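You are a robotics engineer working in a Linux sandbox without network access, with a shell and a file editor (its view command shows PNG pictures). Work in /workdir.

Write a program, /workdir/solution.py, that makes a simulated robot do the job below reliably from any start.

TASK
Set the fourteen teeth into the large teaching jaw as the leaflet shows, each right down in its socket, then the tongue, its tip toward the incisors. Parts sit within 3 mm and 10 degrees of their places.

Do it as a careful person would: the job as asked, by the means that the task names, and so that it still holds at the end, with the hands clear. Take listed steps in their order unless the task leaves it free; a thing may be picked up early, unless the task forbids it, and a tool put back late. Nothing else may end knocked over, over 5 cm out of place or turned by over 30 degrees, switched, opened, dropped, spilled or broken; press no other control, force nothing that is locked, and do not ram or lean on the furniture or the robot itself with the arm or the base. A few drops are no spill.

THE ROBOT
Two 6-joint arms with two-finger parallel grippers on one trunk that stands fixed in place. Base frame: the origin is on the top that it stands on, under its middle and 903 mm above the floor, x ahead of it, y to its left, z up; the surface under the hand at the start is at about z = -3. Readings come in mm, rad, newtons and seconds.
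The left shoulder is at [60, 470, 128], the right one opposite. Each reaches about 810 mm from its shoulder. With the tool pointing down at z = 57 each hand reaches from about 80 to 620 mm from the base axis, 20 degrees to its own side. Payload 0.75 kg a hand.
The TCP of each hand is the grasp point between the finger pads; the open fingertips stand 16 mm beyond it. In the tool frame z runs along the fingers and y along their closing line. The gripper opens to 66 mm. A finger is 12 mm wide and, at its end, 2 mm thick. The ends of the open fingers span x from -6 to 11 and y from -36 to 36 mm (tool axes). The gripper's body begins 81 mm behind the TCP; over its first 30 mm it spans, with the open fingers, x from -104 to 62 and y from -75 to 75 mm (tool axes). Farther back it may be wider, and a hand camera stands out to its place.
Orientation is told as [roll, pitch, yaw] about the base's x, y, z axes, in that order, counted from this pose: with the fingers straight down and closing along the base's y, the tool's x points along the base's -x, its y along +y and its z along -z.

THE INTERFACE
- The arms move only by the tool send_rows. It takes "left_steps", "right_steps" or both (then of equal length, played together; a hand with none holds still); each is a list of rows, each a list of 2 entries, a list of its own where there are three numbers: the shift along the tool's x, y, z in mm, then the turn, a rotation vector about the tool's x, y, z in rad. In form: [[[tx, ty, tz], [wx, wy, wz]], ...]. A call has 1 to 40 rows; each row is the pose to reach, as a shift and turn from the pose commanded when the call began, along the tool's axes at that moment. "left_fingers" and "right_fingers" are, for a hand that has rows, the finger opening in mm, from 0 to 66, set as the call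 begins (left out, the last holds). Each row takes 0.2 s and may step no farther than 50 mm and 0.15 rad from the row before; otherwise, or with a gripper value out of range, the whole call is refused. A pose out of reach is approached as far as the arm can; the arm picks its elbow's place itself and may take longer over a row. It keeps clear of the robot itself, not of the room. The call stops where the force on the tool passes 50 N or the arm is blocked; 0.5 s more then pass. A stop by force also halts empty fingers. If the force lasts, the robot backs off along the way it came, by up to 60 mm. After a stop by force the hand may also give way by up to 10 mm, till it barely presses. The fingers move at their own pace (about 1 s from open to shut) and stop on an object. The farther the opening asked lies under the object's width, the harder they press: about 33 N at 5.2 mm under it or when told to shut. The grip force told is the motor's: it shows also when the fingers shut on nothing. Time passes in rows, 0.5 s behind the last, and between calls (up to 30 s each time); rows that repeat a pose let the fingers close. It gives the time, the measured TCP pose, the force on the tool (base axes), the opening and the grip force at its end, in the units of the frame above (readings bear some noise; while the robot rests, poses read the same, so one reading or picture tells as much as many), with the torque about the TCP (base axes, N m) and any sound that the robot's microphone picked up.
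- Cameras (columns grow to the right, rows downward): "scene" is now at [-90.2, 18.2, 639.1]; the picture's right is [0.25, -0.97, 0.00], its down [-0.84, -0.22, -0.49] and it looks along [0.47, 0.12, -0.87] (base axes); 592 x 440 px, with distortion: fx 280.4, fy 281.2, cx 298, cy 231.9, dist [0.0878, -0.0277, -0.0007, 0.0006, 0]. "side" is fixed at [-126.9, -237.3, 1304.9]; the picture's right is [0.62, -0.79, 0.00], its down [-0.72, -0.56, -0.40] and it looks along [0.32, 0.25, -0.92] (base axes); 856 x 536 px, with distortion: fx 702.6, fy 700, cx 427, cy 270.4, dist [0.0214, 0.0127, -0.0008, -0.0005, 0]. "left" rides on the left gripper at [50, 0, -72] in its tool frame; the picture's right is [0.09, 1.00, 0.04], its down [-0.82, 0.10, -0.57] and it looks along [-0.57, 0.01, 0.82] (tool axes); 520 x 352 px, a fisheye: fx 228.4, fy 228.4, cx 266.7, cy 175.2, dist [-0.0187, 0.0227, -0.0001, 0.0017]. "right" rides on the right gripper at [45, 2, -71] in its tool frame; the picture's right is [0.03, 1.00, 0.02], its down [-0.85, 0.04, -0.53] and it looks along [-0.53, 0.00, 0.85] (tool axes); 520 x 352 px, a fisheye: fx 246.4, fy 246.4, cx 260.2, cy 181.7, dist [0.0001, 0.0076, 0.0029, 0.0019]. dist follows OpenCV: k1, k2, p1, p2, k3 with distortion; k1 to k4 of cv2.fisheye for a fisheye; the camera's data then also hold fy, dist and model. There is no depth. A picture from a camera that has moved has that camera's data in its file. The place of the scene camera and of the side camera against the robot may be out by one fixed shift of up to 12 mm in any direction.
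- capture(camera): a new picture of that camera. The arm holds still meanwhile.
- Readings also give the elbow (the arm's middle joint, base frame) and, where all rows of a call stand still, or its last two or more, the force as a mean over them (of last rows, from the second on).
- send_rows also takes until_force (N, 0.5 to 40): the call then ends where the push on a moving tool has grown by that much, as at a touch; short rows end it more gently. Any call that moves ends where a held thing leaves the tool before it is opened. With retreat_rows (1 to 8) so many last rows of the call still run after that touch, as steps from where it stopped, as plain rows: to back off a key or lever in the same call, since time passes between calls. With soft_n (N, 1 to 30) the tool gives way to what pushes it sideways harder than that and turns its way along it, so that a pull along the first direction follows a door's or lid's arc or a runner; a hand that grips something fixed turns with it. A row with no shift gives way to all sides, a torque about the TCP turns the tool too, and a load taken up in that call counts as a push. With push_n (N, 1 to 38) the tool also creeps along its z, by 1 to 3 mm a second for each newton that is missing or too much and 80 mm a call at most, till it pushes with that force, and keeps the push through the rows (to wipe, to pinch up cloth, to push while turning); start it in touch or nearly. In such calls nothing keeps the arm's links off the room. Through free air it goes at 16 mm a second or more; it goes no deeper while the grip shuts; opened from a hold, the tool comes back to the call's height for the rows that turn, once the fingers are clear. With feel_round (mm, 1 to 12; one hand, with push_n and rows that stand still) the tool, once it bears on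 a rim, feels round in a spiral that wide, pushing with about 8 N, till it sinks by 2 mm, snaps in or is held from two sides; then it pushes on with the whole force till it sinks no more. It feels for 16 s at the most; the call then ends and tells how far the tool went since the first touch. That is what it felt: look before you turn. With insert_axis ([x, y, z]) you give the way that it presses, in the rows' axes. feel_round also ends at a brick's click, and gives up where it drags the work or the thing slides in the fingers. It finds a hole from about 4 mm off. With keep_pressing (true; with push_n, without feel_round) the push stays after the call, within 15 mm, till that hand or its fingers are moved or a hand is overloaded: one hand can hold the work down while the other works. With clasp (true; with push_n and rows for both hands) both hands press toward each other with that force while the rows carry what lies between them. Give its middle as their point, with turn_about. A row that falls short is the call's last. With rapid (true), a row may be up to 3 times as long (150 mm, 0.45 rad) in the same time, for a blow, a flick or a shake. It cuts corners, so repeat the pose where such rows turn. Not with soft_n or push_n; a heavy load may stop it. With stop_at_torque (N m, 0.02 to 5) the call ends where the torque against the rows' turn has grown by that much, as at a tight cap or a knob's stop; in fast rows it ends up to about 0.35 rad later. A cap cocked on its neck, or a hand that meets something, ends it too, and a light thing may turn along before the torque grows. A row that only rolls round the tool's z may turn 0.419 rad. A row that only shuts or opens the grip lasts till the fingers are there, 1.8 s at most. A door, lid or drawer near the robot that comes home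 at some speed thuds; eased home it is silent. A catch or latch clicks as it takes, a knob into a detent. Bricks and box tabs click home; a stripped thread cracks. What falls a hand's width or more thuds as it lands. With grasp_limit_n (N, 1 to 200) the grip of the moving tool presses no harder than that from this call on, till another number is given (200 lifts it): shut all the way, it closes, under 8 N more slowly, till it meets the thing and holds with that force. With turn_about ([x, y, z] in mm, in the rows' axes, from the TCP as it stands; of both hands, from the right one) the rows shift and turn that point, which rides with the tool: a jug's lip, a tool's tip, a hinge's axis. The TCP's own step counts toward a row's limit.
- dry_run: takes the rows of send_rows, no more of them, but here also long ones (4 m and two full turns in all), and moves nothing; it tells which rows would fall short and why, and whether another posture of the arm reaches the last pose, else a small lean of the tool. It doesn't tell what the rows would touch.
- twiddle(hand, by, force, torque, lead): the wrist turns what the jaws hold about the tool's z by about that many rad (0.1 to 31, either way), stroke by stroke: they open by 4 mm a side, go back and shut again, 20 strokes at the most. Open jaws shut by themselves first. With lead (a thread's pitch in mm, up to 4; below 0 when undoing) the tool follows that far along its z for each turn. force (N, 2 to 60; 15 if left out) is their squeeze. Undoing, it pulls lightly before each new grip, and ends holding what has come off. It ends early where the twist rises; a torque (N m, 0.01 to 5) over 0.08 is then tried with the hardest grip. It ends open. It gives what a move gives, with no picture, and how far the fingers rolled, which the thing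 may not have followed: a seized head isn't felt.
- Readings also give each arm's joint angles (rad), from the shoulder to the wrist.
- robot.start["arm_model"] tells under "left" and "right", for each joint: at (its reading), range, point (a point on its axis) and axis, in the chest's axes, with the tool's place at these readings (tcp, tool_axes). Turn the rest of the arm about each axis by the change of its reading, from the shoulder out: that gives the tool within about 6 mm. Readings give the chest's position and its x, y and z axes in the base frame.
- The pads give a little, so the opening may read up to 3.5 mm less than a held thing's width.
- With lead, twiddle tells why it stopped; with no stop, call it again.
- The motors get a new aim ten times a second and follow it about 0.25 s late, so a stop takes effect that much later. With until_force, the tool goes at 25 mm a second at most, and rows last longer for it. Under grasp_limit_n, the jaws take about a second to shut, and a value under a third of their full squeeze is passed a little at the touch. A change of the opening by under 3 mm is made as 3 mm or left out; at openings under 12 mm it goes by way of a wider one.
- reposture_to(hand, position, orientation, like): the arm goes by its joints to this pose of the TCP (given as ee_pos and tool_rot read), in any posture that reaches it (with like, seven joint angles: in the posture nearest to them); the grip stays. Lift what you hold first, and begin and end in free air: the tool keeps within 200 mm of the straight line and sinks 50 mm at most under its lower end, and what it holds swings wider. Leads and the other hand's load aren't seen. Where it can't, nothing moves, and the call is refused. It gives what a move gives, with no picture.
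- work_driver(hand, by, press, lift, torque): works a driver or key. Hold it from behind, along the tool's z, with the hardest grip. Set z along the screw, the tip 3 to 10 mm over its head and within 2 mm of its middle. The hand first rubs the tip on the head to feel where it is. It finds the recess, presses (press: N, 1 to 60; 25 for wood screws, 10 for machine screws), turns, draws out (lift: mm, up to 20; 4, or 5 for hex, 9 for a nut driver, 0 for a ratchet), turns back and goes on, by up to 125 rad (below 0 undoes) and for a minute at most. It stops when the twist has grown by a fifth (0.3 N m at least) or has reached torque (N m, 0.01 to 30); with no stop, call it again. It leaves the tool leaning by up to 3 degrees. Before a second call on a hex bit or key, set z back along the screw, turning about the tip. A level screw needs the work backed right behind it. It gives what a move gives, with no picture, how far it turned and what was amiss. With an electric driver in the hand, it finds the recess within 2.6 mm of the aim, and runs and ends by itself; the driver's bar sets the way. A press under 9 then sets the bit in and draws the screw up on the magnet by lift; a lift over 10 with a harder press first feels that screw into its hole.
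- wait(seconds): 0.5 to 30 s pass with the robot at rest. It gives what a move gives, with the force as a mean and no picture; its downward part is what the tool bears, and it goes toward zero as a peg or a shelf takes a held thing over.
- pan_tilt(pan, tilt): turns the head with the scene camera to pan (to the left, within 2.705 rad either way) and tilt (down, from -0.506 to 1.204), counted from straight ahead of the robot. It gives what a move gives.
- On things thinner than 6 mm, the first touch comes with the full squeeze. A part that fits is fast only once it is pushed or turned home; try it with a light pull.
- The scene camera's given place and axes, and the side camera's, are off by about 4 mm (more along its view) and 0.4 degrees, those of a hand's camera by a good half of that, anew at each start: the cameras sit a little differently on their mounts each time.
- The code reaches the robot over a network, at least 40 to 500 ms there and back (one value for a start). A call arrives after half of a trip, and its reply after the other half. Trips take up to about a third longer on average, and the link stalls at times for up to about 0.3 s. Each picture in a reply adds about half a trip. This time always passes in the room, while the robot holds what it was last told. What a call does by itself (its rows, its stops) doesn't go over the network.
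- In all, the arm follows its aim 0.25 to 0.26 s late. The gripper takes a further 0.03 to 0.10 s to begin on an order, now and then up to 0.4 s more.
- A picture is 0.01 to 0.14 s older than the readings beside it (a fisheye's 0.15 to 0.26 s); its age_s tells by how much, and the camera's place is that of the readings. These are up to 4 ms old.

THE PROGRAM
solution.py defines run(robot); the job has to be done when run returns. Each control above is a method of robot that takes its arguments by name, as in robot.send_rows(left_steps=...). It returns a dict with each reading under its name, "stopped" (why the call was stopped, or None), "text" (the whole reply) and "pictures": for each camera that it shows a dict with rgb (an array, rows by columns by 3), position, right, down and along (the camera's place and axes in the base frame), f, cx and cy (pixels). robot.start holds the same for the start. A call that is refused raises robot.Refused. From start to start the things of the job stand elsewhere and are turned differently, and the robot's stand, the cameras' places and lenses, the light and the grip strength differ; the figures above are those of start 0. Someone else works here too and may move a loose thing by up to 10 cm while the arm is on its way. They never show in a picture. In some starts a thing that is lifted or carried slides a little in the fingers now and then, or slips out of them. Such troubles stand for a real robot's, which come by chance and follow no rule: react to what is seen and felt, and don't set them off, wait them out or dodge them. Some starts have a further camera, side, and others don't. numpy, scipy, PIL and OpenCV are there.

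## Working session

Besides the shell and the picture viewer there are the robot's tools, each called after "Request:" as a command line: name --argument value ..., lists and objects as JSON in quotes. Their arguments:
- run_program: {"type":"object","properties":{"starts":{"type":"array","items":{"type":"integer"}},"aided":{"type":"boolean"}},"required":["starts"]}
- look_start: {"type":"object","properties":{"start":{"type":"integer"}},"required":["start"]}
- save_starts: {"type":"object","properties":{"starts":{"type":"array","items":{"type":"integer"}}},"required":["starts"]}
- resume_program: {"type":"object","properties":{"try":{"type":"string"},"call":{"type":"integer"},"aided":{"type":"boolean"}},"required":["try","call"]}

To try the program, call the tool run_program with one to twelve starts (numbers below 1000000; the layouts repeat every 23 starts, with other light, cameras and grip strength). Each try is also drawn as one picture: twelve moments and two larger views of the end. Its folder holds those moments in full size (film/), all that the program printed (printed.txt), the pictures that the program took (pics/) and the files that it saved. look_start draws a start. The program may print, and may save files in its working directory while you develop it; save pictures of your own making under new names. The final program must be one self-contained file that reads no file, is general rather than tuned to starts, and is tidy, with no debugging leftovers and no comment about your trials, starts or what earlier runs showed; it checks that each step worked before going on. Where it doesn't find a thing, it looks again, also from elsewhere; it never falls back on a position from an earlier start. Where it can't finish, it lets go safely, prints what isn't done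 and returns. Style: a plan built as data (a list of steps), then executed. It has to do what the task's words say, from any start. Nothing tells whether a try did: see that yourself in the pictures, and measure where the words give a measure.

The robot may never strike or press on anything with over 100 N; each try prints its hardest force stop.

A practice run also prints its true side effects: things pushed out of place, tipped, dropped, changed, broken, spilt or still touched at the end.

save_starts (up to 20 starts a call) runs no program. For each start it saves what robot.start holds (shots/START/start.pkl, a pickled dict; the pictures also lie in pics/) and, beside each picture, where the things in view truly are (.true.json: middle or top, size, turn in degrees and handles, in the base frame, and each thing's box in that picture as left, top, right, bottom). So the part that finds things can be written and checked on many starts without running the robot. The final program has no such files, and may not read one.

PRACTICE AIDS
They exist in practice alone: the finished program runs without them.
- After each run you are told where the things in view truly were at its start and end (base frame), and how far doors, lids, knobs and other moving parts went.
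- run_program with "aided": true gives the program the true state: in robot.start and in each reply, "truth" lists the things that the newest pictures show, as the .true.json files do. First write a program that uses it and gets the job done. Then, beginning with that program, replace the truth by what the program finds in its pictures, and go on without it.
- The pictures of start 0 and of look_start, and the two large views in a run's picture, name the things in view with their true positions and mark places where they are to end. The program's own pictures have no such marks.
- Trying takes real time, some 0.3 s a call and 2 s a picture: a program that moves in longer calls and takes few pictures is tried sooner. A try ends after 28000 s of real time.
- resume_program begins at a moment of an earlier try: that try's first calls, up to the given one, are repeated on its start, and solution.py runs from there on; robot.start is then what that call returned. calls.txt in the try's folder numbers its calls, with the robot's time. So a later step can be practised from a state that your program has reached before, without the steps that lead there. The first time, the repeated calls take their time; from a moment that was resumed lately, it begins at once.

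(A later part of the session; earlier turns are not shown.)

```bash
cd /workdir && cat src/a_geometry.py src/b_camera.py src/c_kit.py
```

```text
"""Sets fourteen teeth and the tongue into the large teaching jaw.

All places are kept in the frame of the kit: origin under the middle of the jaw on top of
the mat, x along the mat, y toward the molars, z up, in millimetres of the nominal model.
The kit's place and size and the errors of both arms are measured from the pictures.
"""
from dataclasses import dataclass, field
from itertools import product

import cv2
import numpy as np
from scipy import ndimage
from scipy.interpolate import CubicSpline
from scipy.linalg import block_diag
from scipy.spatial import ConvexHull
from scipy.spatial.transform import Rotation

# ---------------------------------------------------------------------------- geometry

X_AXIS, Y_AXIS, UP = np.eye(3)


def unit(v):
    return v / (np.linalg.norm(v, axis=-1, keepdims=True) + 1e-12)


def rot(vector):
    return cv2.Rodrigues(np.asarray(vector, float))[0]


def rotvec(matrix):
    return Rotation.from_matrix(matrix).as_rotvec()


def frame(rotation=np.eye(3), origin=(0, 0, 0)):
    pose = np.eye(4)
    pose[:3, :3], pose[:3, 3] = rotation, origin
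    return pose


def inverse(pose):
    return frame(pose[:3, :3].T, -pose[:3, 3] @ pose[:3, :3])


def carry(pose, points):
    return np.asarray(points, float) @ pose[:3, :3].T + pose[:3, 3]


def shifted(pose, shift):
    return frame(pose[:3, :3], pose[:3, 3] + shift)


def blend(a, b, share):
    turn = rot(rotvec(a[:3, :3].T @ b[:3, :3]) * share)
    return frame(a[:3, :3] @ turn, a[:3, 3] + (b[:3, 3] - a[:3, 3]) * share)


LEVER = 200.0  # a twist is a shift in mm and a turn in rad times this


def twisted(pose, twist):
    return pose @ frame(rot(twist[3:] / LEVER), twist[:3])


def twist_between(a, b):
    step = inverse(a) @ b
    return np.r_[step[:3, 3], rotvec(step[:3, :3]) * LEVER]


def degrees_between(a, b):
    return np.degrees(np.arccos(np.clip(unit(a) @ unit(b), -1, 1)))


def superellipse(half_x, half_y, power, count):
    angle = np.arange(count) * 2 * np.pi / count
    c, s = np.cos(angle), np.sin(angle)
    radius = (abs(c) ** power + abs(s) ** power) ** (-1 / power)
    return np.stack([half_x * radius * c, half_y * radius * s], 1)


def rectangle(x, y, half_x, half_y):
    return np.array([x, y]) + np.array([[-1, -1], [1, -1], [1, 1], [-1, 1]]) * [half_x, half_y]


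# -------------------------------------------------------------------------- kinematics

SIDE = {"left": -1, "right": 1}
UPPER_ARM, FOREARM, HAND_LENGTH = np.array([59.55, 0, 300]), 300.0, 199.7
TOOL_DOWN = np.diag([-1.0, 1, -1])
JOINT_RANGE = np.array([[-0.7, -1.6, 0.5, -2.6, 0.25, -2.98], [1.7, 1.17, 2.9, 2.6, 2.15, 2.98]])


def shoulder(hand):
    return np.array([60, -470.0 * SIDE[hand], 128])


def links(hand, q):
    """Elbow, wrist and tool pose in the base frame."""
    side = SIDE[hand]
    axes = rot(UP * side * q[0]) @ rot(Y_AXIS * q[1])
    elbow = shoulder(hand) + axes @ UPPER_ARM
    axes = axes @ rot(Y_AXIS * q[2])
    wrist = elbow + axes[:, 2] * FOREARM
    axes = axes @ rot(UP * side * q[3]) @ rot(Y_AXIS * q[4]) @ rot(UP * side * q[5])
    return elbow, wrist, frame(axes, wrist + axes[:, 2] * HAND_LENGTH)


def forward(hand, q):
    return links(hand, q)[2]


def joints_for(hand, pose):
    """Joint angles for a tool pose in the base frame; a stretched arm if it is too far."""
    side, upper = SIDE[hand], np.linalg.norm(UPPER_ARM)
    crank = np.arctan2(UPPER_ARM[0], UPPER_ARM[2])
    w = pose[:3, 3] - pose[:3, 2] * HAND_LENGTH - shoulder(hand)
    waist = np.arctan2(w[1], w[0])
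    bend = np.arccos(np.clip((w @ w - upper ** 2 - FOREARM ** 2) / (2 * upper * FOREARM), -1, 1))
    lean = (np.arctan2(np.hypot(w[0], w[1]), w[2]) - crank
            - np.arctan2(FOREARM * np.sin(bend), upper + FOREARM * np.cos(bend)))
    m = (rot(UP * waist) @ rot(Y_AXIS * (lean + bend + crank))).T @ pose[:3, :3]
    return np.array([side * waist, lean, bend + crank, side * np.arctan2(m[1, 2], m[0, 2]),
                     np.arccos(np.clip(m[2, 2], -1, 1)), side * np.arctan2(m[2, 1], -m[2, 0])])


def joint_margin(q):
    return min((q - JOINT_RANGE[0]).min(), (JOINT_RANGE[1] - q).min())


def gravity_load(q):
    """The weight's pull on each joint, about 1 where it is greatest."""
    pitch = q[1] + q[2]
    across = np.sin(pitch) * np.cos(q[3]) * np.cos(q[4]) + np.cos(pitch) * np.sin(q[4])
    reach = np.sin(pitch) * np.cos(q[4]) + np.cos(pitch) * np.cos(q[3]) * np.sin(q[4])
    outer = np.sin(pitch) + 0.2 * reach
    return np.array([0, 0.45 * np.sin(q[1] + 0.2) + 0.55 * outer, outer,
                     -np.sin(pitch) * np.sin(q[3]) * np.sin(q[4]), across, 0])


def read_pose(reply, hand):
    rotation = Rotation.from_euler("xyz", reply[hand + "_tool_rot"]).as_matrix() @ TOOL_DOWN
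    return frame(rotation, reply[hand + "_ee_pos"])


# ---------------------------------------------------------------------------- pictures

class View:
    """A picture with its lens and the camera's pose."""

    def __init__(self, picture):
        self.rgb = picture["rgb"]
        self.smooth = cv2.GaussianBlur(self.rgb, (0, 0), 0.55)
        axes = np.array([picture["right"], picture["down"], picture["along"]]).T
        self.pose = frame(Rotation.from_matrix(axes).as_matrix(), picture["position"])
        self.focal = np.array([picture["f"], picture.get("fy", picture["f"])])
        self.centre = np.array([picture["cx"], picture["cy"]])
        self.dist = np.array(picture.get("dist", np.zeros(5)), float)
        self.fisheye = picture.get("model") == "fisheye"
        self.free = np.ones(self.rgb.shape[:2], bool)

    @property
    def eye(self):
        return self.pose[:3, 3]

    def local(self, points):
        return (points - self.eye) @ self.pose[:3, :3]

    def lens(self, p):
        k = self.dist
        if self.fisheye:
            r = np.hypot(p[..., 0], p[..., 1]) + 1e-9
            t = np.arctan2(r, p[..., 2])
            s = np.minimum(t * t, 1.7)
            gain = t * (1 + s * (k[0] + s * (k[1] + s * (k[2] + s * k[3])))) / r
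            return p[..., :2] * gain[..., None] * self.focal + self.centre
        depth = np.maximum(p[..., 2], 1e-3)
        x, y = p[..., 0] / depth, p[..., 1] / depth
        s = np.minimum(x * x + y * y, 2.0)
        gain = 1 + s * (k[0] + s * (k[1] + s * k[4]))
        return np.stack([x * gain + 2 * k[2] * x * y + k[3] * (s + 2 * x * x),
                         y * gain + 2 * k[3] * x * y + k[2] * (s + 2 * y * y)],
                        -1) * self.focal + self.centre

    def project(self, points):
        return self.lens(self.local(points))

    def pick(self, image, pixels, outside=0):
        """The values of an image at the nearest pixels."""
        col, row = np.moveaxis(np.rint(pixels).astype(int), -1, 0)
        inside = (col >= 0) & (row >= 0) & (col < image.shape[1]) & (row < image.shape[0])
        values = image[row * inside, col * inside]
        values[~inside] = outside
        return values

    def slopes(self, points, normals):
        """How far each point's image moves along its normal per mm that the point moves."""
        p = self.local(points)
        steps = self.lens(p + np.eye(3)[:, None] * 0.01) - self.lens(p)
        return (steps * normals).sum(-1).T * 100 @ self.pose[:3, :3].T

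    def twist_slopes(self, points, normals):
        """The same per unit of the camera's own twist."""
        slope = self.slopes(points, normals) @ self.pose[:3, :3]
        return -np.hstack([slope, np.cross(self.local(points), slope) / LEVER])

    def profiles(self, pixels, normals, reach):
        """Offsets along the normals, and at each the colour and its drop from in to out."""
        offsets = np.arange(-reach - 1.5, reach + 1.6, 0.5)
        along = normals[:, ::-1] * [-1, 1]
        colour = 0.0
        for side in (-0.8, 0, 0.8):
            at = (pixels + along * side)[:, None] + normals[:, None] * offsets[:, None]
            colour += cv2.remap(self.smooth, at.astype(np.float32), None, cv2.INTER_LINEAR,
                                borderMode=cv2.BORDER_REPLICATE) / 3
        drop = colour[:, :-2] - colour[:, 2:]
        return offsets[2:-2], colour[:, 2:-2], (drop[:, :-2] + 2 * drop[:, 1:-1] + drop[:, 2:]) / 4


def strongest_edges(offsets, strength, reach):
    """For each profile the offset and the height of its best peak, near ones preferred."""
    before, here, after = strength[:, :-2], strength[:, 1:-1], strength[:, 2:]
    peaks = np.where((here >= before) & (here >= after), here, 0)
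    best = np.argmax(peaks * np.exp(-0.5 * (offsets[1:-1] / reach) ** 2), 1)
    at = np.arange(len(best)), best
    shift = (before[at] - after[at]) / (2 * (before[at] - 2 * here[at] + after[at]) - 1e-9)
    return offsets[1:-1][best] + 0.5 * np.clip(shift, -1, 1), peaks[at]


def robust_step(slopes, misses, trust, reach, stiffness, pull):
    """The least-squares step that heeds no outliers, held by a spring toward pull."""
    step = np.zeros(len(pull))
    for width in (0.6, 0.5, 0.3, 0.25, 0.25):
        weight = trust / (1 + ((misses - slopes @ step) / max(reach * width, 0.4)) ** 2)
        information = slopes.T @ (slopes * weight[:, None])
        step = np.linalg.solve(information + stiffness,
                               slopes.T @ (weight * misses) + stiffness @ pull)
    return step, information, misses - slopes @ step


def fill_hull(image, pixels, value):
    hull = cv2.convexHull(np.clip(pixels * 4, -2e4, 2e4).round().astype(np.int32))
    cv2.fillConvexPoly(image, hull, value, shift=2)


# ------------------------------------------------------------- the mat, holders and jaw

TABLE_Z, BASE_Z, RIM_Z, HOLDER_Z, POST_Z = -8.0, 14.7, 58.5, 18.0, 35.5
HOLDER_FLOOR_Z = 3.0
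MAT = rectangle(0, -6.5, 295.6, 127.6)
JAW_BASE = np.array([[41.5, -95], [83.5, -60.7], [110.3, -1.2], [110.4, 95], [-110.4, 95],
                     [-110.3, -1.2], [-83.5, -60.7], [-41.5, -95]])
POST = (0, 38.4, 13.9, 24.75)
GUM_OUTER = [(0, -77.4), (20, -74.8), (40, -66.7), (58, -53.8), (73.8, -34), (85.2, -12),
             (96.8, 16), (102.1, 46), (106.6, 74)]
GUM_INNER = [(0, -47.3), (11, -46.2), (22, -41.4), (32, -32.3), (47.1, -10), (52.5, 6),
             (56.8, 28), (60.8, 52), (63.3, 76)]
# kind, x, y, turn and half sizes of the mouth, in the leaflet's order
HALF_ARCH = [("molar", 81.65, 50.37, 1.45, 11.9, 10.6), ("molar", 75.64, 17.6, 1.33, 11.9, 10.7),
             ("premolar", 66.89, -8.83, 1.16, 7.7, 8.3), ("premolar", 56.55, -28.44, 0.99, 7.7, 8.4),
             ("canine", 42.42, -45.41, 0.73, 7.6, 7.7),
             ("incisor", 26.1, -56.58, 0.44, 6.1, 6.5), ("incisor", 8.97, -61.72, 0.15, 6.1, 6.5)]
SOCKETS = [(kind, side * x, y, side * turn, a, b)
           for kind, x, y, turn, a, b in HALF_ARCH for side in (1, -1)]
HOLDER_HALF = {"incisor": (11.35, 12), "canine": (12.65, 13.2), "premolar": (12.85, 13.85),
               "molar": (16.8, 16.3), "tongue": (25.45, 14.1)}
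HOLDERS = [(kind, x, y) for x, rows, kinds in (
    (-170.2, (-101.1, -38.9, 23.3, 85.4), ("incisor", "molar", "premolar", "molar")),
    (-250.5, (-101.1, -38.9, 23.3, 85.4), ("premolar", "canine", "incisor", "molar")),
    (170.2, (-101.1, -45.6, 9.9), ("canine", "incisor", "molar")),
    (250.5, (-101.1, -45.6, 9.9), ("premolar", "incisor", "premolar")),
    (212.4, (86.3,), ("tongue",))) for y, kind in zip(rows, kinds)]
# how the colour falls when an edge is crossed outward
DARK, CYAN, LIGHT, RED, HOLLOW = np.array([[-0.33, -0.33, -0.33], [0, 0.5, 0.5], [0.6, 0.4, 0],
                                           [1, -1, 0], [-1, 0, 0]])
GRID_ORIGIN, GRID_SHAPE = np.array([-540, -440]), (800, 1080)


def arch(half, count):
    """Points and tangents of a curve that is mirrored about the jaw's middle."""
    knots = np.vstack([np.array(half[:0:-1]) * [-1, 1], half])
    curve = CubicSpline(np.arange(len(knots)), knots)
    at = np.linspace(0.15, len(knots) - 1.15, count)
    return curve(at), unit(curve(at, 1))


def block_edges(corners, bottom, top, spacing, contrast):
    """Rows of point, tangent, the normals of both faces and contrast along a prism's edges."""
    sides = np.roll(corners, -1, 0) - corners
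    for corner, side, last in zip(corners, sides, np.roll(sides, 1, 0)):
        tangent = np.r_[unit(side), 0]
        normal = np.cross(tangent, UP)
        count = max(3, round(np.linalg.norm(side) / spacing))
        for share in 0.07 + 0.86 * (np.arange(count) + 0.5) / count:
            yield np.r_[corner + side * share, top, tangent, normal, UP, contrast]
            yield np.r_[corner + side * share, bottom, tangent, normal, -UP, contrast]
        if top - bottom > 15:
            behind = np.cross(np.r_[unit(last), 0], UP)
            yield np.r_[corner, (bottom + top) / 2, UP, normal, behind, contrast]


def kit_edges():
    yield from block_edges(MAT, TABLE_Z - 1, 0, 11, DARK)
    for kind, x, y in HOLDERS:
        yield from block_edges(rectangle(x, y, *HOLDER_HALF[kind]), 0, HOLDER_Z, 8, CYAN)
    yield from block_edges(JAW_BASE, 0, BASE_Z, 9, LIGHT)
    yield from block_edges(rectangle(*POST), BASE_Z, POST_Z, 8, RED)
    for half, sign in ((GUM_OUTER, 1), (GUM_INNER, -1)):
        for point, (tx, ty) in zip(*arch(half, 48)):
            yield np.r_[point, BASE_Z, tx, ty, 0, sign * ty, -sign * tx, 0.12, -UP, RED]
    for _, x, y, turn, a, b in SOCKETS:
        rim = np.c_[superellipse(a, b, 2.74, 24), np.zeros(24)] @ rot(UP * turn).T + [x, y, RIM_Z]
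        for point, tangent in zip(rim[1::2], unit(np.roll(rim[::2], -1, 0) - rim[::2])):
            lean = 0.1 * np.cross(tangent, UP)
            yield np.r_[point, tangent, UP + lean, lean - UP, HOLLOW]


def fill_grid(grid, outline, value):
    cv2.fillPoly(grid, [np.round((outline - GRID_ORIGIN) * 16).astype(np.int32)], value, shift=4)


def kit_heights():
    """The height of the kit's top over a grid of millimetres."""
    heights = np.full(GRID_SHAPE, TABLE_Z, np.float32)
    outer, inner = arch(GUM_OUTER, 40)[0], arch(GUM_INNER, 40)[0]
    layers = [(MAT, 0), (JAW_BASE, BASE_Z), (rectangle(*POST), POST_Z)]
    layers += [(rectangle(x, y, *HOLDER_HALF[kind]), HOLDER_Z) for kind, x, y in HOLDERS]
    layers += [(np.vstack([outer + (inner - outer) * inset, (inner + (outer - inner) * inset)[::-1]]), z)
               for inset, z in ((0, 30), (0.05, 45), (0.11, 53), (0.17, RIM_Z))]
    for outline, z in layers:
        fill_grid(heights, outline, z)
    return heights


EDGES = np.array(list(kit_edges()))
HEIGHTS = kit_heights()
CORES = cv2.erode(HEIGHTS, np.ones((3, 3)))


def on_grid(grid, points):
    cell = np.rint(points[..., :2] - GRID_ORIGIN).astype(int)
    return grid[cell[..., 1].clip(0, grid.shape[0] - 1), cell[..., 0].clip(0, grid.shape[1] - 1)]


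def clear_sight(points, eye, step=3.0):
    """Which points the kit doesn't hide from the eye."""
    path = points[:, None] + unit(eye - points)[:, None] * np.arange(step, 110, step)[:, None]
    return (on_grid(CORES, path) < path[..., 2] + 0.5).all(1)


def seen_edges(view, free):
    """The kit's edges in plain sight: points, pixels, outward normals and contrasts."""
    points, tangents, face_a, face_b, contrasts = np.split(EDGES, 5, 1)
    sight = unit(view.eye - points)
    a, b = (sight * face_a).sum(1), (sight * face_b).sum(1)
    pixels = view.project(points)
    seen = (a * b < 0) & (np.maximum(a, b) > 0.08) & view.pick(free, pixels)
    seen[seen] = clear_sight(points[seen], view.eye)
    points, pixels = points[seen], pixels[seen]
    normals = unit(view.project(points + tangents[seen] / 2) - pixels)[:, ::-1] * [1, -1]
    outward = view.project(points + (face_a + face_b)[seen] / 2) - pixels
    return points, pixels, normals * np.sign((outward * normals).sum(1))[:, None], contrasts[seen]


def edge_scorer(view, free, blur):
    """The seen edge points, and a function that rates sets of pixels as their images."""
    points, _, normals, contrasts = seen_edges(view, free)
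    image = cv2.GaussianBlur(np.log(view.rgb + np.float32(40)), (0, 0), blur)
    gradient = np.stack([cv2.Sobel(image, -1, 1, 0), cv2.Sobel(image, -1, 0, 1)], -1) / 8
    kinds, kind_of = np.unique(contrasts, axis=0, return_inverse=True)
    gradient = np.einsum("hwcd,kc->khwd", gradient, kinds)
    gradient *= view.free[..., None] / (np.linalg.norm(gradient, axis=-1, keepdims=True) + 0.02)
    some = slice(None, None, len(points) // 250 + 1)

    def score(pixels):
        col, row = np.moveaxis(np.rint(pixels).astype(int), -1, 0)
        found = gradient[kind_of.ravel()[some], row.clip(0, image.shape[0] - 1),
                         col.clip(0, image.shape[1] - 1)]
        match = -(found * normals[some]).sum(-1)
        return (match * abs(match)).mean(-1)

    return points[some], score


def locate_kit(view):
    """The kit's pose in the base frame and how well it matches, from a picture of the scene."""
    camera = view.pose
    view.pose = inverse(frame(rot(-UP * np.pi / 2), (350, 0, 0))) @ camera
    points, score = edge_scorer(view, view.free, 1.8)
    view.pose = camera
    places = np.array(list(product(range(220, 480, 7), range(-220, 220, 7), [0])))
    best = (-1, None)
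    for yaw in np.radians(np.arange(-120, -59, 2)):
        scores = score(view.project(points @ rot(UP * yaw).T + places[:, None]))
        if scores.max() > best[0]:
            best = (scores.max(), frame(rot(UP * yaw), places[scores.argmax()]))
    return best[1], best[0]


def search_turns(view, free, span):
    """Turns the camera, by up to span degrees, to where the kit's edges match best."""
    points, score = edge_scorer(view, free, 1.6)
    slopes = np.stack([view.twist_slopes(points, axis) for axis in np.eye(2)], 1)
    turns = np.radians(np.arange(-span, span + 0.01, min(1, span / 4))) * LEVER
    twists = np.array(list(product([0], [0], (-span, 0, span), turns, turns, turns[::2])))
    scores = score(view.project(points) + np.einsum("nij,hj->hni", slopes, twists))
    view.pose = twisted(view.pose, twists[scores.argmax()])


def align(view, edges, reaches, stiffness=np.eye(6) * 0.01):
    """Moves the camera till the edges match; gives the information and the share matched."""
    start = view.pose
    for reach in reaches:
        points, pixels, normals, contrasts = edges()
        if len(points) < 25:
            return np.zeros((6, 6)), 0.0
        offsets, colour, drop = view.profiles(pixels, normals, reach)
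        misses, strength = strongest_edges(offsets, (drop * contrasts[:, None]).sum(-1), reach)
        trust = np.clip((strength / (colour.mean((1, 2)) + 40) - 0.015) / 0.04, 0, 1)
        step, information, misses = robust_step(
            view.twist_slopes(points, normals), misses, trust, reach,
            stiffness, twist_between(view.pose, start))
        view.pose = twisted(view.pose, step)
    return information / 0.5 ** 2, np.mean(trust * (abs(misses) < 0.7))


class Calibration:
    """The kit's pose and scale, and each arm's joint offsets, flex and camera mount."""

    KIT_SPREAD = [20, 20, 10, 0.05, 0.04]
    MOUNT_SPREAD = np.array([1.6, 1.6, 3, 1, 1, 1])
    ARM_SPREAD = [0.02, 0.01, 0.01, 0.06, 0.035, 0.05] + [0.007] * 6 + list(MOUNT_SPREAD)
    SCATTER = np.diag([0.5] * 6) ** 2  # of a camera pose about this model

    def __init__(self, kit, mounts):
        """mounts holds for each hand the camera's pose in the tool frame and its information."""
        self.mounts = {hand: mounts[hand][0] for hand in SIDE}
        self.spread = np.r_[self.KIT_SPREAD, self.ARM_SPREAD, self.ARM_SPREAD]
        self.prior = np.zeros(len(self.spread))
        self.prior[:5] = *kit[:3, 3], np.arctan2(kit[1, 0], kit[0, 0]), 1
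        self.values = self.prior.copy()
        self.stiffness = np.diag(self.spread ** -2.0)
        for hand, first in (("left", 17), ("right", 35)):
            self.stiffness[first:first + 6, first:first + 6] += mounts[hand][1]
        self.covariance = np.linalg.inv(self.stiffness)
        self.sightings = []

    @property
    def scale(self):
        return self.values[4]

    def of_arm(self, hand):
        return np.split(np.split(self.values[5:], 2)[hand == "right"], 3)

    @property
    def kit(self):
        return frame(rot(UP * self.values[3]), self.values[:3])

    def to_kit(self, pose):
        pose = inverse(self.kit) @ pose
        return frame(pose[:3, :3], pose[:3, 3] / self.scale)

    def tool(self, hand, q):
        offsets, flex, _ = self.of_arm(hand)
        return self.to_kit(forward(hand, q + offsets + flex * gravity_load(q)))

    def joints(self, hand, tool):
        offsets, flex, _ = self.of_arm(hand)
        q = joints_for(hand, self.kit @ frame(tool[:3, :3], tool[:3, 3] * self.scale)) - offsets
        return q - flex * gravity_load(q)

    def mount(self, hand):
        mount = twisted(self.mounts[hand], self.of_arm(hand)[2])
        return frame(mount[:3, :3], mount[:3, 3] / self.scale)

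    def camera(self, hand, q):
        return self.tool(hand, q) @ self.mount(hand)

    def slopes(self, hand, q):
        here, kept, columns = self.camera(hand, q), self.values, []
        for step in np.diag(self.spread * 0.01):
            self.values = kept + step
            columns.append(twist_between(here, self.camera(hand, q)) / step.sum())
        self.values = kept
        return np.array(columns).T

    def doubt(self, hand, q):
        """How far, in degrees of its view, a camera may be from where it is reckoned."""
        slopes = self.slopes(hand, q)
        return np.degrees(np.sqrt(np.trace(slopes @ self.covariance @ slopes.T)) / LEVER)

    def learn(self, hand, q, camera, information):
        weight = np.linalg.solve(information @ self.SCATTER + np.eye(6), information)
        self.sightings.append((hand, q, camera, weight, self.slopes(hand, q)))
        for _ in range(3 if len(self.sightings) < 20 else 1):
            normal = self.stiffness.copy()
            gradient = normal @ (self.prior - self.values)
            for hand, q, camera, weight, slopes in self.sightings:
                miss = twist_between(self.camera(hand, q), camera)
                weight = weight / np.sqrt(1 + miss @ weight @ miss / 20)
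                normal += slopes.T @ weight @ slopes
                gradient += slopes.T @ weight @ miss
            self.covariance = np.linalg.inv(normal)
            self.values = self.values + self.covariance @ gradient

    def fuse(self, hand, q, camera, information):
        """The best guess of a camera's pose, from the arm and from the picture together."""
        reckoned = self.camera(hand, q)
        gain = np.linalg.solve(information + np.linalg.inv(self.SCATTER), information)
        return twisted(reckoned, gain @ twist_between(reckoned, camera))
```

```bash
cd /workdir && cat src/d_gripper.py src/e_parts.py src/f_seeing.py
```

```text
# ------------------------------------------------------------------------- the gripper

OPEN = 66.0
FINGERTIP = np.array([3.7, 0, 15.6])
# sections of a finger: z, both ends in x, and both faces in y counted from half the opening
FINGER = np.array([[15.6, -1.2, 8.6, -0.1, 1.9], [-20, -14.1, 15.7, 3.5, 17.3],
                   [-42, -22, 20, 5.7, 24.5], [-50, -25, 27, 6.3, 26.5],
                   [-62, -27, 27, 6.5, 27.5], [-82, -22, 19, 6.5, 28]])
# boxes of rail, hand camera, the bracket opposite and wrist: x, y and z ranges
BODY = [((-34, 32), (-76, 76), (-115, -81)), ((32, 66), (-20, 20), (-95, -66)),
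        ((-95, -34), (-24, 24), (-135, -88)), ((-118, -95), (-24, 24), (-135, -92)),
        ((-35, 35), (-35, 35), (-215, -115))]


def finger_section(z, opening, side):
    low, high, inner, outer = (np.interp(-z, -FINGER[:, 0], column) for column in FINGER.T[1:])
    inner, outer = side * (opening / 2 + inner), side * (opening / 2 + outer)
    return np.array([[low, inner, z], [high, inner, z], [high, outer, z], [low, outer, z]])


def along_outline(corners, count):
    share = (np.arange(count) / count)[:, None, None]
    return (corners + (np.roll(corners, -1, 0) - corners) * share).reshape(-1, 3)


def box_surface(ranges, spacing=14):
    axes = [np.linspace(low, high, int((high - low) / spacing) + 2) for low, high in ranges]
    points = np.array(list(product(*axes)))
    return points[(points[:, :, None] == np.array(ranges)).any((1, 2))]


SHUT_FINGERS = np.vstack([along_outline(finger_section(z, 0.3, side), 3) for side in (1, -1)
                          for z in (15.6, 12, 8, 4, 0, -5, -11, -18, -26, -36, -48, -62)])
BODY_POINTS = np.vstack([box_surface(ranges) for ranges in BODY])


def finger_points(opening):
    return SHUT_FINGERS + np.sign(SHUT_FINGERS[:, 1:2]) * Y_AXIS * opening / 2


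def mask_fingers(view, mount, opening):
    """Marks where a hand camera sees past its own fingers and within its lens."""
    covered = np.zeros(view.free.shape, np.uint8)
    levels = np.r_[15.6, -2, FINGER[1:, 0]]
    for side in (1, -1):
        rings = [view.lens(carry(inverse(mount), along_outline(finger_section(z, opening, side), 4)))
                 for z in levels]
        for pair in zip(rings, rings[1:]):
            fill_hull(covered, np.vstack(pair), 1)
    rows, cols = np.indices(covered.shape)
    covered[np.hypot(cols - view.centre[0], rows - view.centre[1]) > 245] = 1
    covered[:2], covered[-2:] = 1, 1
    view.free = cv2.dilate(covered, cv2.getStructuringElement(cv2.MORPH_ELLIPSE, (5, 5))) == 0


def finger_edges(view, opening):
    """The straight outlines of the fingers' ends, as seen_edges gives the kit's."""
    points, tangents, inside = [], [], []
    for side in (1, -1):
        tip, root = finger_section(15.6, opening, side), finger_section(-20, opening, side)
        for a, b, count in ((tip[0], root[0], 30), (tip[2], root[2], 24), (tip[0], tip[1], 4)):
            points += list(a + (b - a) * np.linspace(0.15, 0.85, count)[:, None])
            tangents += [unit(b - a)] * count
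            inside += [0.7 * tip.mean(0) + 0.3 * root.mean(0)] * count
    points, pixels = np.array(points), view.project(np.array(points))
    normals = unit(view.project(points + np.array(tangents) / 3) - pixels)[:, ::-1] * [1, -1]
    normals *= np.sign(((pixels - view.project(np.array(inside))) * normals).sum(1))[:, None]
    return points, pixels, normals, np.tile(DARK, (len(points), 1))


def measure_mount(reply, picture, hand):
    """A hand camera's pose in the tool frame, from where it sees the fingers."""
    view = View(picture)
    given = view.pose = inverse(read_pose(reply, hand)) @ view.pose
    information, share = align(view, lambda: finger_edges(view, reply[hand + "_width"]),
                               (12, 8, 5, 3, 2, 2), np.diag(Calibration.MOUNT_SPREAD ** -2) / 10)
    return (view.pose, information) if share > 0.55 else (given, np.zeros((6, 6)))


# --------------------------------------------------------------------------- the parts

def loft(levels, power, cusps=0, depth=0.0, offsets=None):
    """Vertices of a convex piece through rings of (z, half x, half y); cusps wave its top."""
    count, rings = 40, []
    wave = depth * (0.5 + 0.5 * np.cos(cusps * np.arange(count) * 2 * np.pi / count))
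    for k, (z, a, b) in enumerate(levels):
        heights = z - wave * max(0, 1 - (len(levels) - 1 - k) / 2)
        rings.append(np.c_[superellipse(a, b, power, count), heights] + (offsets[k] if offsets else 0))
    return np.vstack(rings)


def tongue_body():
    sections = [(-47.5, 18.5, 7.9, 27.6), (-42.5, 24.2, 11.6, 31.4), (-25.4, 26.6, 12.8, 32.9),
                (0, 25.7, 12.4, 32.2), (20.5, 23.2, 10.8, 30), (34.3, 18.8, 8.6, 27.6),
                (44, 13.1, 6.2, 25.4), (49.8, 3.8, 1.8, 23.1)]
    return loft([s[:3] for s in sections], 3.0, offsets=[Y_AXIS * s[3] for s in sections])[:, [2, 0, 1]]


# Each part is a list of convex pieces, its crown first; z runs up from the root's tip.
PIECES = {
    "incisor": [loft([(31.2, 6.2, 6.7), (36.1, 7.5, 7), (41, 8.1, 6.5), (47.1, 8.2, 5.1),
                      (52.9, 7.5, 3.4), (56.3, 6.2, 2.3)], 2.85),
                loft([(0, 2.4, 3.3), (31.2, 6.2, 6.5)], 2.85)],
    "canine": [loft([(37.5, 7.9, 8), (43, 9.4, 8.3), (50.7, 10.2, 7.3), (54.9, 9.1, 6.4),
                     (61, 6.4, 4.8), (66.9, 2, 2.5)], 2.8),
               loft([(0, 3.7, 3.8), (37.5, 7.8, 7.7)], 2.8)],
    "premolar": [loft([(32.9, 7.5, 8.4), (37.3, 9.3, 10.3), (43.2, 10.15, 11.4), (49.3, 10.15, 11.3),
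                       (53.9, 9, 10.5), (57.4, 7.9, 8.8)], 2.85, 2, 4.6),
                 loft([(0, 3.6, 3.6), (32.9, 7, 8.7)], 2.85)],
    "molar": [loft([(27.7, 10.5, 10), (33.4, 14.25, 13.55), (39.4, 15.75, 14.7), (44.7, 15.35, 14.5),
                    (48.1, 14.2, 13.2), (51, 12.4, 10.8)], 2.9, 4, 4.4)]
    + [loft([(0, 1.4, 5.6), (27.7, 6, 10.4)], 2.9, offsets=[X_AXIS * 4.1 * side, X_AXIS * 5.2 * side])
       for side in (1, -1)],
    "tongue": [tongue_body(), loft([(0, 12, 3.5), (21, 16, 6)], 3.0)],
}
TEETH = ("molar", "premolar", "canine", "incisor")
VERTICES = {kind: np.vstack(pieces) for kind, pieces in PIECES.items()}
PLANES = {kind: ConvexHull(points).equations for kind, points in VERTICES.items()}
MIDDLES = {kind: UP * pieces[0][:, 2].mean() for kind, pieces in PIECES.items()}


@dataclass(eq=False)
class Part:
    kind: str
    pose: np.ndarray
    match: float = 0.0  # the share of its outline that the last pictures bore out

    @property
    def middle(self):
        """The middle of its crown."""
        return carry(self.pose, MIDDLES[self.kind])

    def points(self):
        return carry(self.pose, VERTICES[self.kind])

    def distance(self, points):
        """About how far points are outside the part's hull."""
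        planes = PLANES[self.kind]
        return (carry(inverse(self.pose), points) @ planes[:, :3].T + planes[:, 3]).max(-1)


# -------------------------------------------------------------------- seeing the parts

TINT_AXES = np.array([[1, 0, -1], [0.5, -1, 0.5], [0.3, 0.4, 0.3]], np.float32).T  # warm, pink, light
BARE_TABLE = np.array(list(product(range(-300, 301, 8), range(-200, -140, 8), [TABLE_Z + 1])))


def tint(rgb):
    return np.log(rgb + np.float32(8)) @ TINT_AXES


def ramp(value, low, high):
    return np.clip((value - low) / (high - low), 0, 1)


def in_sight(view, points):
    return view.pick(view.free, view.project(points)) & clear_sight(points, view.eye)


def neutral_tint(views):
    """The tint in which a camera shows the grey table."""
    colours = [view.pick(view.smooth, view.project(BARE_TABLE[in_sight(view, BARE_TABLE)]))
               for view in views]
    return np.median(tint(np.vstack(colours)), 0)


def paint(view, neutral):
    """Gives a view maps of how much each pixel looks like a tooth and like the tongue."""
    warm, pink, light = np.moveaxis(tint(view.smooth) - neutral, -1, 0)
    rosy = ramp(pink - 0.15 * warm, 0.015, 0.06)
    glare = np.maximum(ramp(light, 0.15, 0.3), ramp(view.smooth.max(-1), 245.0, 252.0))
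    view.ivory = np.maximum(ramp(warm, 0.02, 0.1), 0.6 * glare * ramp(warm, -0.14, -0.07)) * (1 - rosy)
    view.yellow = ramp(warm, 0.24, 0.34) * (1 - ramp(pink, -0.02, 0.02))
    view.red = ramp(warm, 0.15, 0.35) * rosy


def free_of(view, parts):
    """Where a view shows neither its own fingers nor these parts."""
    covered = np.zeros(view.free.shape, np.uint8)
    for part in parts:
        if view.local(part.middle)[2] > 10:
            for piece in PIECES[part.kind]:
                fill_hull(covered, view.project(carry(part.pose, piece[::2])), 1)
    return view.free & (cv2.dilate(covered, np.ones((3, 3))) == 0)


def outline(view, part, free):
    """Points, pixels and outward normals along the part's silhouette, where it can be seen."""
    loops = []
    for piece in PIECES[part.kind]:
        points = carry(part.pose, piece)
        pixels = view.project(points)
        rim = cv2.convexHull(pixels.astype(np.float32), returnPoints=False)[:, 0]
        loop = np.c_[points, pixels][np.r_[rim, rim[0]]]
        length = np.r_[0, np.cumsum(np.linalg.norm(np.diff(loop[:, 3:], axis=0), axis=1))]
        at = np.linspace(0, length[-1], int(np.clip(length[-1] / 2.5, 12, 70)), endpoint=False)
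        loop = np.stack([np.interp(at, length, column) for column in loop.T], 1)
        chords = np.roll(loop[:, 3:], -1, 0) - np.roll(loop[:, 3:], 1, 0)
        loops.append(np.c_[loop, unit(chords)[:, ::-1] * [1, -1]])
    kept = []
    for loop in loops:
        seen = view.pick(free, loop[:, 3:5]) & view.pick(free, loop[:, 3:5] + 2 * loop[:, 5:])
        for other in loops:
            if other is not loop:
                beyond = loop[:, 3:5] @ other[:, 5:].T - (other[:, 3:5] * other[:, 5:]).sum(1)
                seen &= beyond.max(1) > 0.7
        kept.append(loop[seen])
    kept = np.vstack(kept)
    return np.split(kept[clear_sight(kept[:, :3] + UP, view.eye)], [3, 5], 1)


def outline_misses(view, part, free, reach):
    """Along the silhouette: slopes by the part's twist, normals, misses in pixels and trust."""
    points, pixels, normals = outline(view, part, free)
    if len(points) < 6:
        return np.zeros((0, 10))
    offsets, colour, drop = view.profiles(pixels, normals, reach)
    likeness = view.red if part.kind == "tongue" else view.ivory
    inside, outside = (view.pick(likeness, pixels[:, None] + normals[:, None] * (offsets[:, None] + side))
                       for side in (-1.5, 2))
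    strength = np.linalg.norm(drop, axis=-1) / (colour.mean(-1) + 40) * inside * (1 - 0.6 * outside)
    misses, strength = strongest_edges(offsets, strength, reach)
    slopes = view.slopes(points, normals) @ part.pose[:3, :3]
    turns = np.cross(carry(inverse(part.pose), points), slopes) / LEVER
    return np.c_[slopes, turns, normals, misses, ramp(strength, 0.008, 0.035)]


def spring(pivot, shifts, degrees):
    """Stiffness of a twist that moves the pivot by about these mm and turns by these degrees."""
    motion = np.eye(6)
    motion[:3, 3:] = np.cross(np.eye(3), pivot).T / LEVER
    spread = np.r_[np.broadcast_to(shifts, 3), np.radians(np.broadcast_to(degrees, 3)) * LEVER]
    return motion.T @ np.diag(spread ** -2.0) @ motion


def fit(part, sights, stiffness, reaches):
    """Moves a part till its silhouette matches in the sights, which are views with their masks.

    Gives the share of the silhouette that matches and the number of samples along it.
    """
    start, share, count = part.pose, 0.0, 0
    for reach in reaches:
        tables = [outline_misses(view, part, free, reach) for view, free in sights]
        table = np.vstack(tables + [np.zeros((0, 10))])
        if len(table) < 12:
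            return 0.0, 0
        # every picture may also lie a little aside and show its edges a little too wide
        leeway = block_diag(*[np.c_[t[:, 6:8], np.ones(len(t))] for t in tables if len(t)])
        step, _, misses = robust_step(
            np.c_[table[:, :6], leeway], table[:, 8], table[:, 9], reach,
            block_diag(stiffness, np.eye(leeway.shape[1]) * 12),
            np.r_[twist_between(part.pose, start), np.zeros(leeway.shape[1])])
        part.pose = twisted(part.pose, step[:6])
        share, count = np.mean(table[:, 9] * np.exp(-0.5 * (misses / 0.6) ** 2)), len(table)
    return share, count


def sights_of(place, views, others):
    """The views that show a place from nearby, each with its mask of all other parts."""
    near = [view for view in views
            if np.linalg.norm(view.eye - place) < 400 and in_sight(view, place[None] + 5 * UP)[0]]
    near.sort(key=lambda view: np.linalg.norm(view.eye - place))
    return [(view, free_of(view, others)) for view in near[:7]]


def best_fit(guesses, sights, reaches=(7, 5, 3, 2, 2)):
    """The guess that can be made to match best."""
    for guess in guesses:
        upright = guess.pose[2, 2] > 0.99
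        leeway = ((10, 10, 2), (1, 1, 60)) if upright else ((10, 10, 10), (20, 20, 30))
        share, count = fit(guess, sights, spring(MIDDLES[guess.kind], *leeway), reaches)
        guess.match = share * count / (count + 15)
    return max(guesses, key=lambda guess: guess.match)


def ground_under(place):
    """The height on which a part stands there."""
    for _, x, y in HOLDERS:
        if np.hypot(place[0] - x, place[1] - y) < 9:
            return HOLDER_FLOOR_Z
    return on_grid(HEIGHTS, place)


def resting(kind, axes, middle):
    """A part with its middle at this place; if it is upright, it stands on what is under it."""
    origin = middle - axes @ MIDDLES[kind]
    if axes[2, 2] > 0.99:
        origin[2] = ground_under(origin)
    return Part(kind, frame(axes, origin))


def identify(kinds, axes, middle, sights):
    """The part that matches best of all these kinds, spun any way about the axes' z."""
    spins = np.radians(np.arange(0, 360, 20) if "tongue" in kinds else np.arange(0, 180, 45))
    for _ in range(2):
        part = best_fit([resting(kind, axes @ rot(UP * spin), middle)
                         for kind in kinds for spin in spins], sights)
        axes, middle = part.pose[:3, :3], part.middle
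    return part


class Votes:
    """How well the views agree, cell by cell over the table, that a part is there."""

    CORNER, CELL, SHAPE = np.array([-400, -260, -4]), 4, (201, 121, 25)

    def __init__(self, views, evidence, room):
        """evidence gives for a view a map from -1, against, to 1, and NaN where it can't tell."""
        cells = np.indices(self.SHAPE).reshape(3, -1).T * np.float32(self.CELL) + self.CORNER
        likely = np.flatnonzero(cells[:, 2] > on_grid(cv2.dilate(room, np.ones((5, 5))), cells) + 3)
        maps = [evidence(view) for view in views]
        ayes = sum(view.pick(image, view.project(cells[likely]), np.nan) >= 0
                   for view, image in zip(views, maps))
        likely = likely[ayes > 1]
        cells, total, weights = cells[likely], 0.0, 0.7
        for view, image in zip(views, maps):
            vote = view.pick(image, view.project(cells), np.nan)
            weight = np.minimum(260 ** 2 / ((cells - view.eye) ** 2).sum(1), 1) * ~np.isnan(vote)
            weight[weight > 0] *= clear_sight(cells[weight > 0], view.eye, 9.0)
            total, weights = total + weight * np.nan_to_num(vote), weights + weight
        self.votes = np.full(self.SHAPE, -0.3, np.float32)
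        self.votes.flat[likely] = np.maximum(total / weights, -0.3)

    def at(self, points):
        cells = np.moveaxis((points - self.CORNER) / self.CELL, -1, 0)
        return ndimage.map_coordinates(self.votes, cells, order=1, cval=-0.3)

    def peaks(self, size, count):
        """The middles of the best lumps of about that many mm."""
        lumps = ndimage.gaussian_filter(self.votes, size / 3.5 / self.CELL, mode="constant", cval=-0.3)
        cells = np.argwhere((lumps == ndimage.maximum_filter(lumps, 5)) & (lumps > 0.02))
        return cells[np.argsort(-lumps[tuple(cells.T)])[:count]] * float(self.CELL) + self.CORNER

    def tooth_poses(self, peak):
        """Axes and middles of a tooth that stands, lies or leans through the peak."""
        yield np.eye(3), peak
        body = np.array([(x * r, y * r, z) for x, y in product((-1, 0, 1), repeat=2)
                         for z, r in ((6, 7), (0, 8), (-6, 7), (-14, 5), (-22, 4), (-30, 2))])
        for tilt, count in ((80, 2), (50, 1)):
            turns = [rot(UP * a) @ rot(Y_AXIS * np.radians(tilt)) for a in np.arange(36) * np.pi / 18]
            options = [(axes, peak + axes[:, 2] * along) for axes in turns for along in range(0, 33, 4)]
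            for _ in range(count):
                best = max(options, key=lambda option: self.at(carry(frame(*option), body)).sum())
                options = [option for option in options if option[0][:, 2] @ best[0][:, 2] < 0]
                yield best


def find_teeth(views, known, room, backdrops):
    """The teeth in the views besides the known parts; backdrops are cream outlines to look past."""
    def evidence(view):
        cream = np.zeros(view.free.shape, np.uint8)
        for points in backdrops:
            ahead = points[view.local(points)[:, 2] > 10]
            if len(ahead):
                fill_hull(cream, view.project(ahead), 1)
        vote = np.minimum(np.interp(view.ivory, (0, 0.6, 1), (-1, 0.1, 1)), np.maximum(view.yellow, 1 - cream))
        return np.where(free_of(view, known), vote, np.nan)

    votes, found = Votes(views, evidence, room), []
    for peak in votes.peaks(16, 40):
        if sum(part.kind != "tongue" for part in known + found) >= len(SOCKETS):
            break
        if any(part.distance(peak) < 9 for part in known + found):
            continue
        sights, options = sights_of(peak, views, known + found), []
        for axes, middle in votes.tooth_poses(peak):
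            options.append(identify(TEETH, axes, middle, sights))
            if options[-1].match > 0.68:
                break
        best = max(options, key=lambda part: part.match + 0.04 * (part is options[0]))
        if best.match > 0.52 and len(sights) > 1 and all(p.distance(best.middle) > 7 for p in known + found):
            found.append(best)
    return found


def find_tongue(views, known, room):
    """The tongue, in a list that is empty if the views don't show it."""
    votes = Votes(views, lambda view: np.where(free_of(view, known), 2 * view.red - 1, np.nan), room)
    for peak in votes.peaks(40, 6):
        near = peak + np.array(list(product(range(-60, 61, 4), range(-60, 61, 4), [0])))
        weights = votes.at(near).clip(0)
        middle, sights = weights @ near / weights.sum(), sights_of(peak, views, known)
        for roll in (0, np.pi):
            tongue = identify(["tongue"], rot(X_AXIS * roll), middle, sights)
            if tongue.match < 0.7:
                tongue = best_fit([resting("tongue", tongue.pose[:3, :3] @ rot(UP * spin) @ rot(X_AXIS * lean), middle)
                                   for spin in (0, np.pi) for lean in (-1.5, -0.8, -0.3, 0.3, 0.8, 1.5)]
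                                  + [tongue], sights, (12, 9, 7, 5, 3, 2, 2))
            if tongue.match > 0.52:
                return [tongue]
    return []


@dataclass
class Leaflet:
    """The leaflet that leans behind the mat: the middle of its foot, and its turn."""

    x: float = 0.0
    y: float = 138.0
    turn: float = 0.0
    half_width: float = 270.0
    LEAN, LENGTH = 0.54, 310.0

    def points(self, across, up):
        spots = np.array(list(product(across, [0], up)))
        return spots @ (rot(UP * self.turn) @ rot(-X_AXIS * self.LEAN)).T + [self.x, self.y, TABLE_Z]

    def sheet(self):
        return self.points(np.linspace(-1, 1, 15) * self.half_width, np.linspace(-3, self.LENGTH, 10))


def find_leaflet(views):
    """The leaflet stands where its print looks the same from everywhere, and reaches as far as that."""
    prints = []
    for view in views:
        light = tint(view.rgb)[..., 2]
        detail = cv2.GaussianBlur(light, (0, 0), 2) - cv2.GaussianBlur(light, (0, 0), 6)
        prints.append(np.tanh(detail / 0.05) * cv2.erode(view.free.astype(np.uint8), np.ones((13, 13))))

    def agreement(leaflet, across):
        points = leaflet.points(across, range(15, 200, 5))
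        seen = np.array([view.pick(image, view.project(points)) for view, image in zip(views, prints)])
        return (seen.sum(0) ** 2 - (seen ** 2).sum(0)).reshape(len(across), -1).sum(1)

    leaflet = Leaflet(y=165)
    for ys, turns in ((range(-39, 40, 3), (-4, -2, 0, 2, 4)), (range(-2, 3), (-1.4, -0.7, 0, 0.7, 1.4))):
        leaflet = max((Leaflet(0, leaflet.y + y, leaflet.turn + np.radians(turn)) for y in ys for turn in turns),
                      key=lambda option: agreement(option, range(-150, 151, 7)).sum())
    across = np.arange(-300, 301, 4)
    profile = agreement(leaflet, across)
    middle = across[np.convolve(profile.clip(0, np.median(profile)), np.ones(100), "same").argmax()]
    return Leaflet(*leaflet.points([middle], [0])[0, :2], leaflet.turn, 222.0)
```

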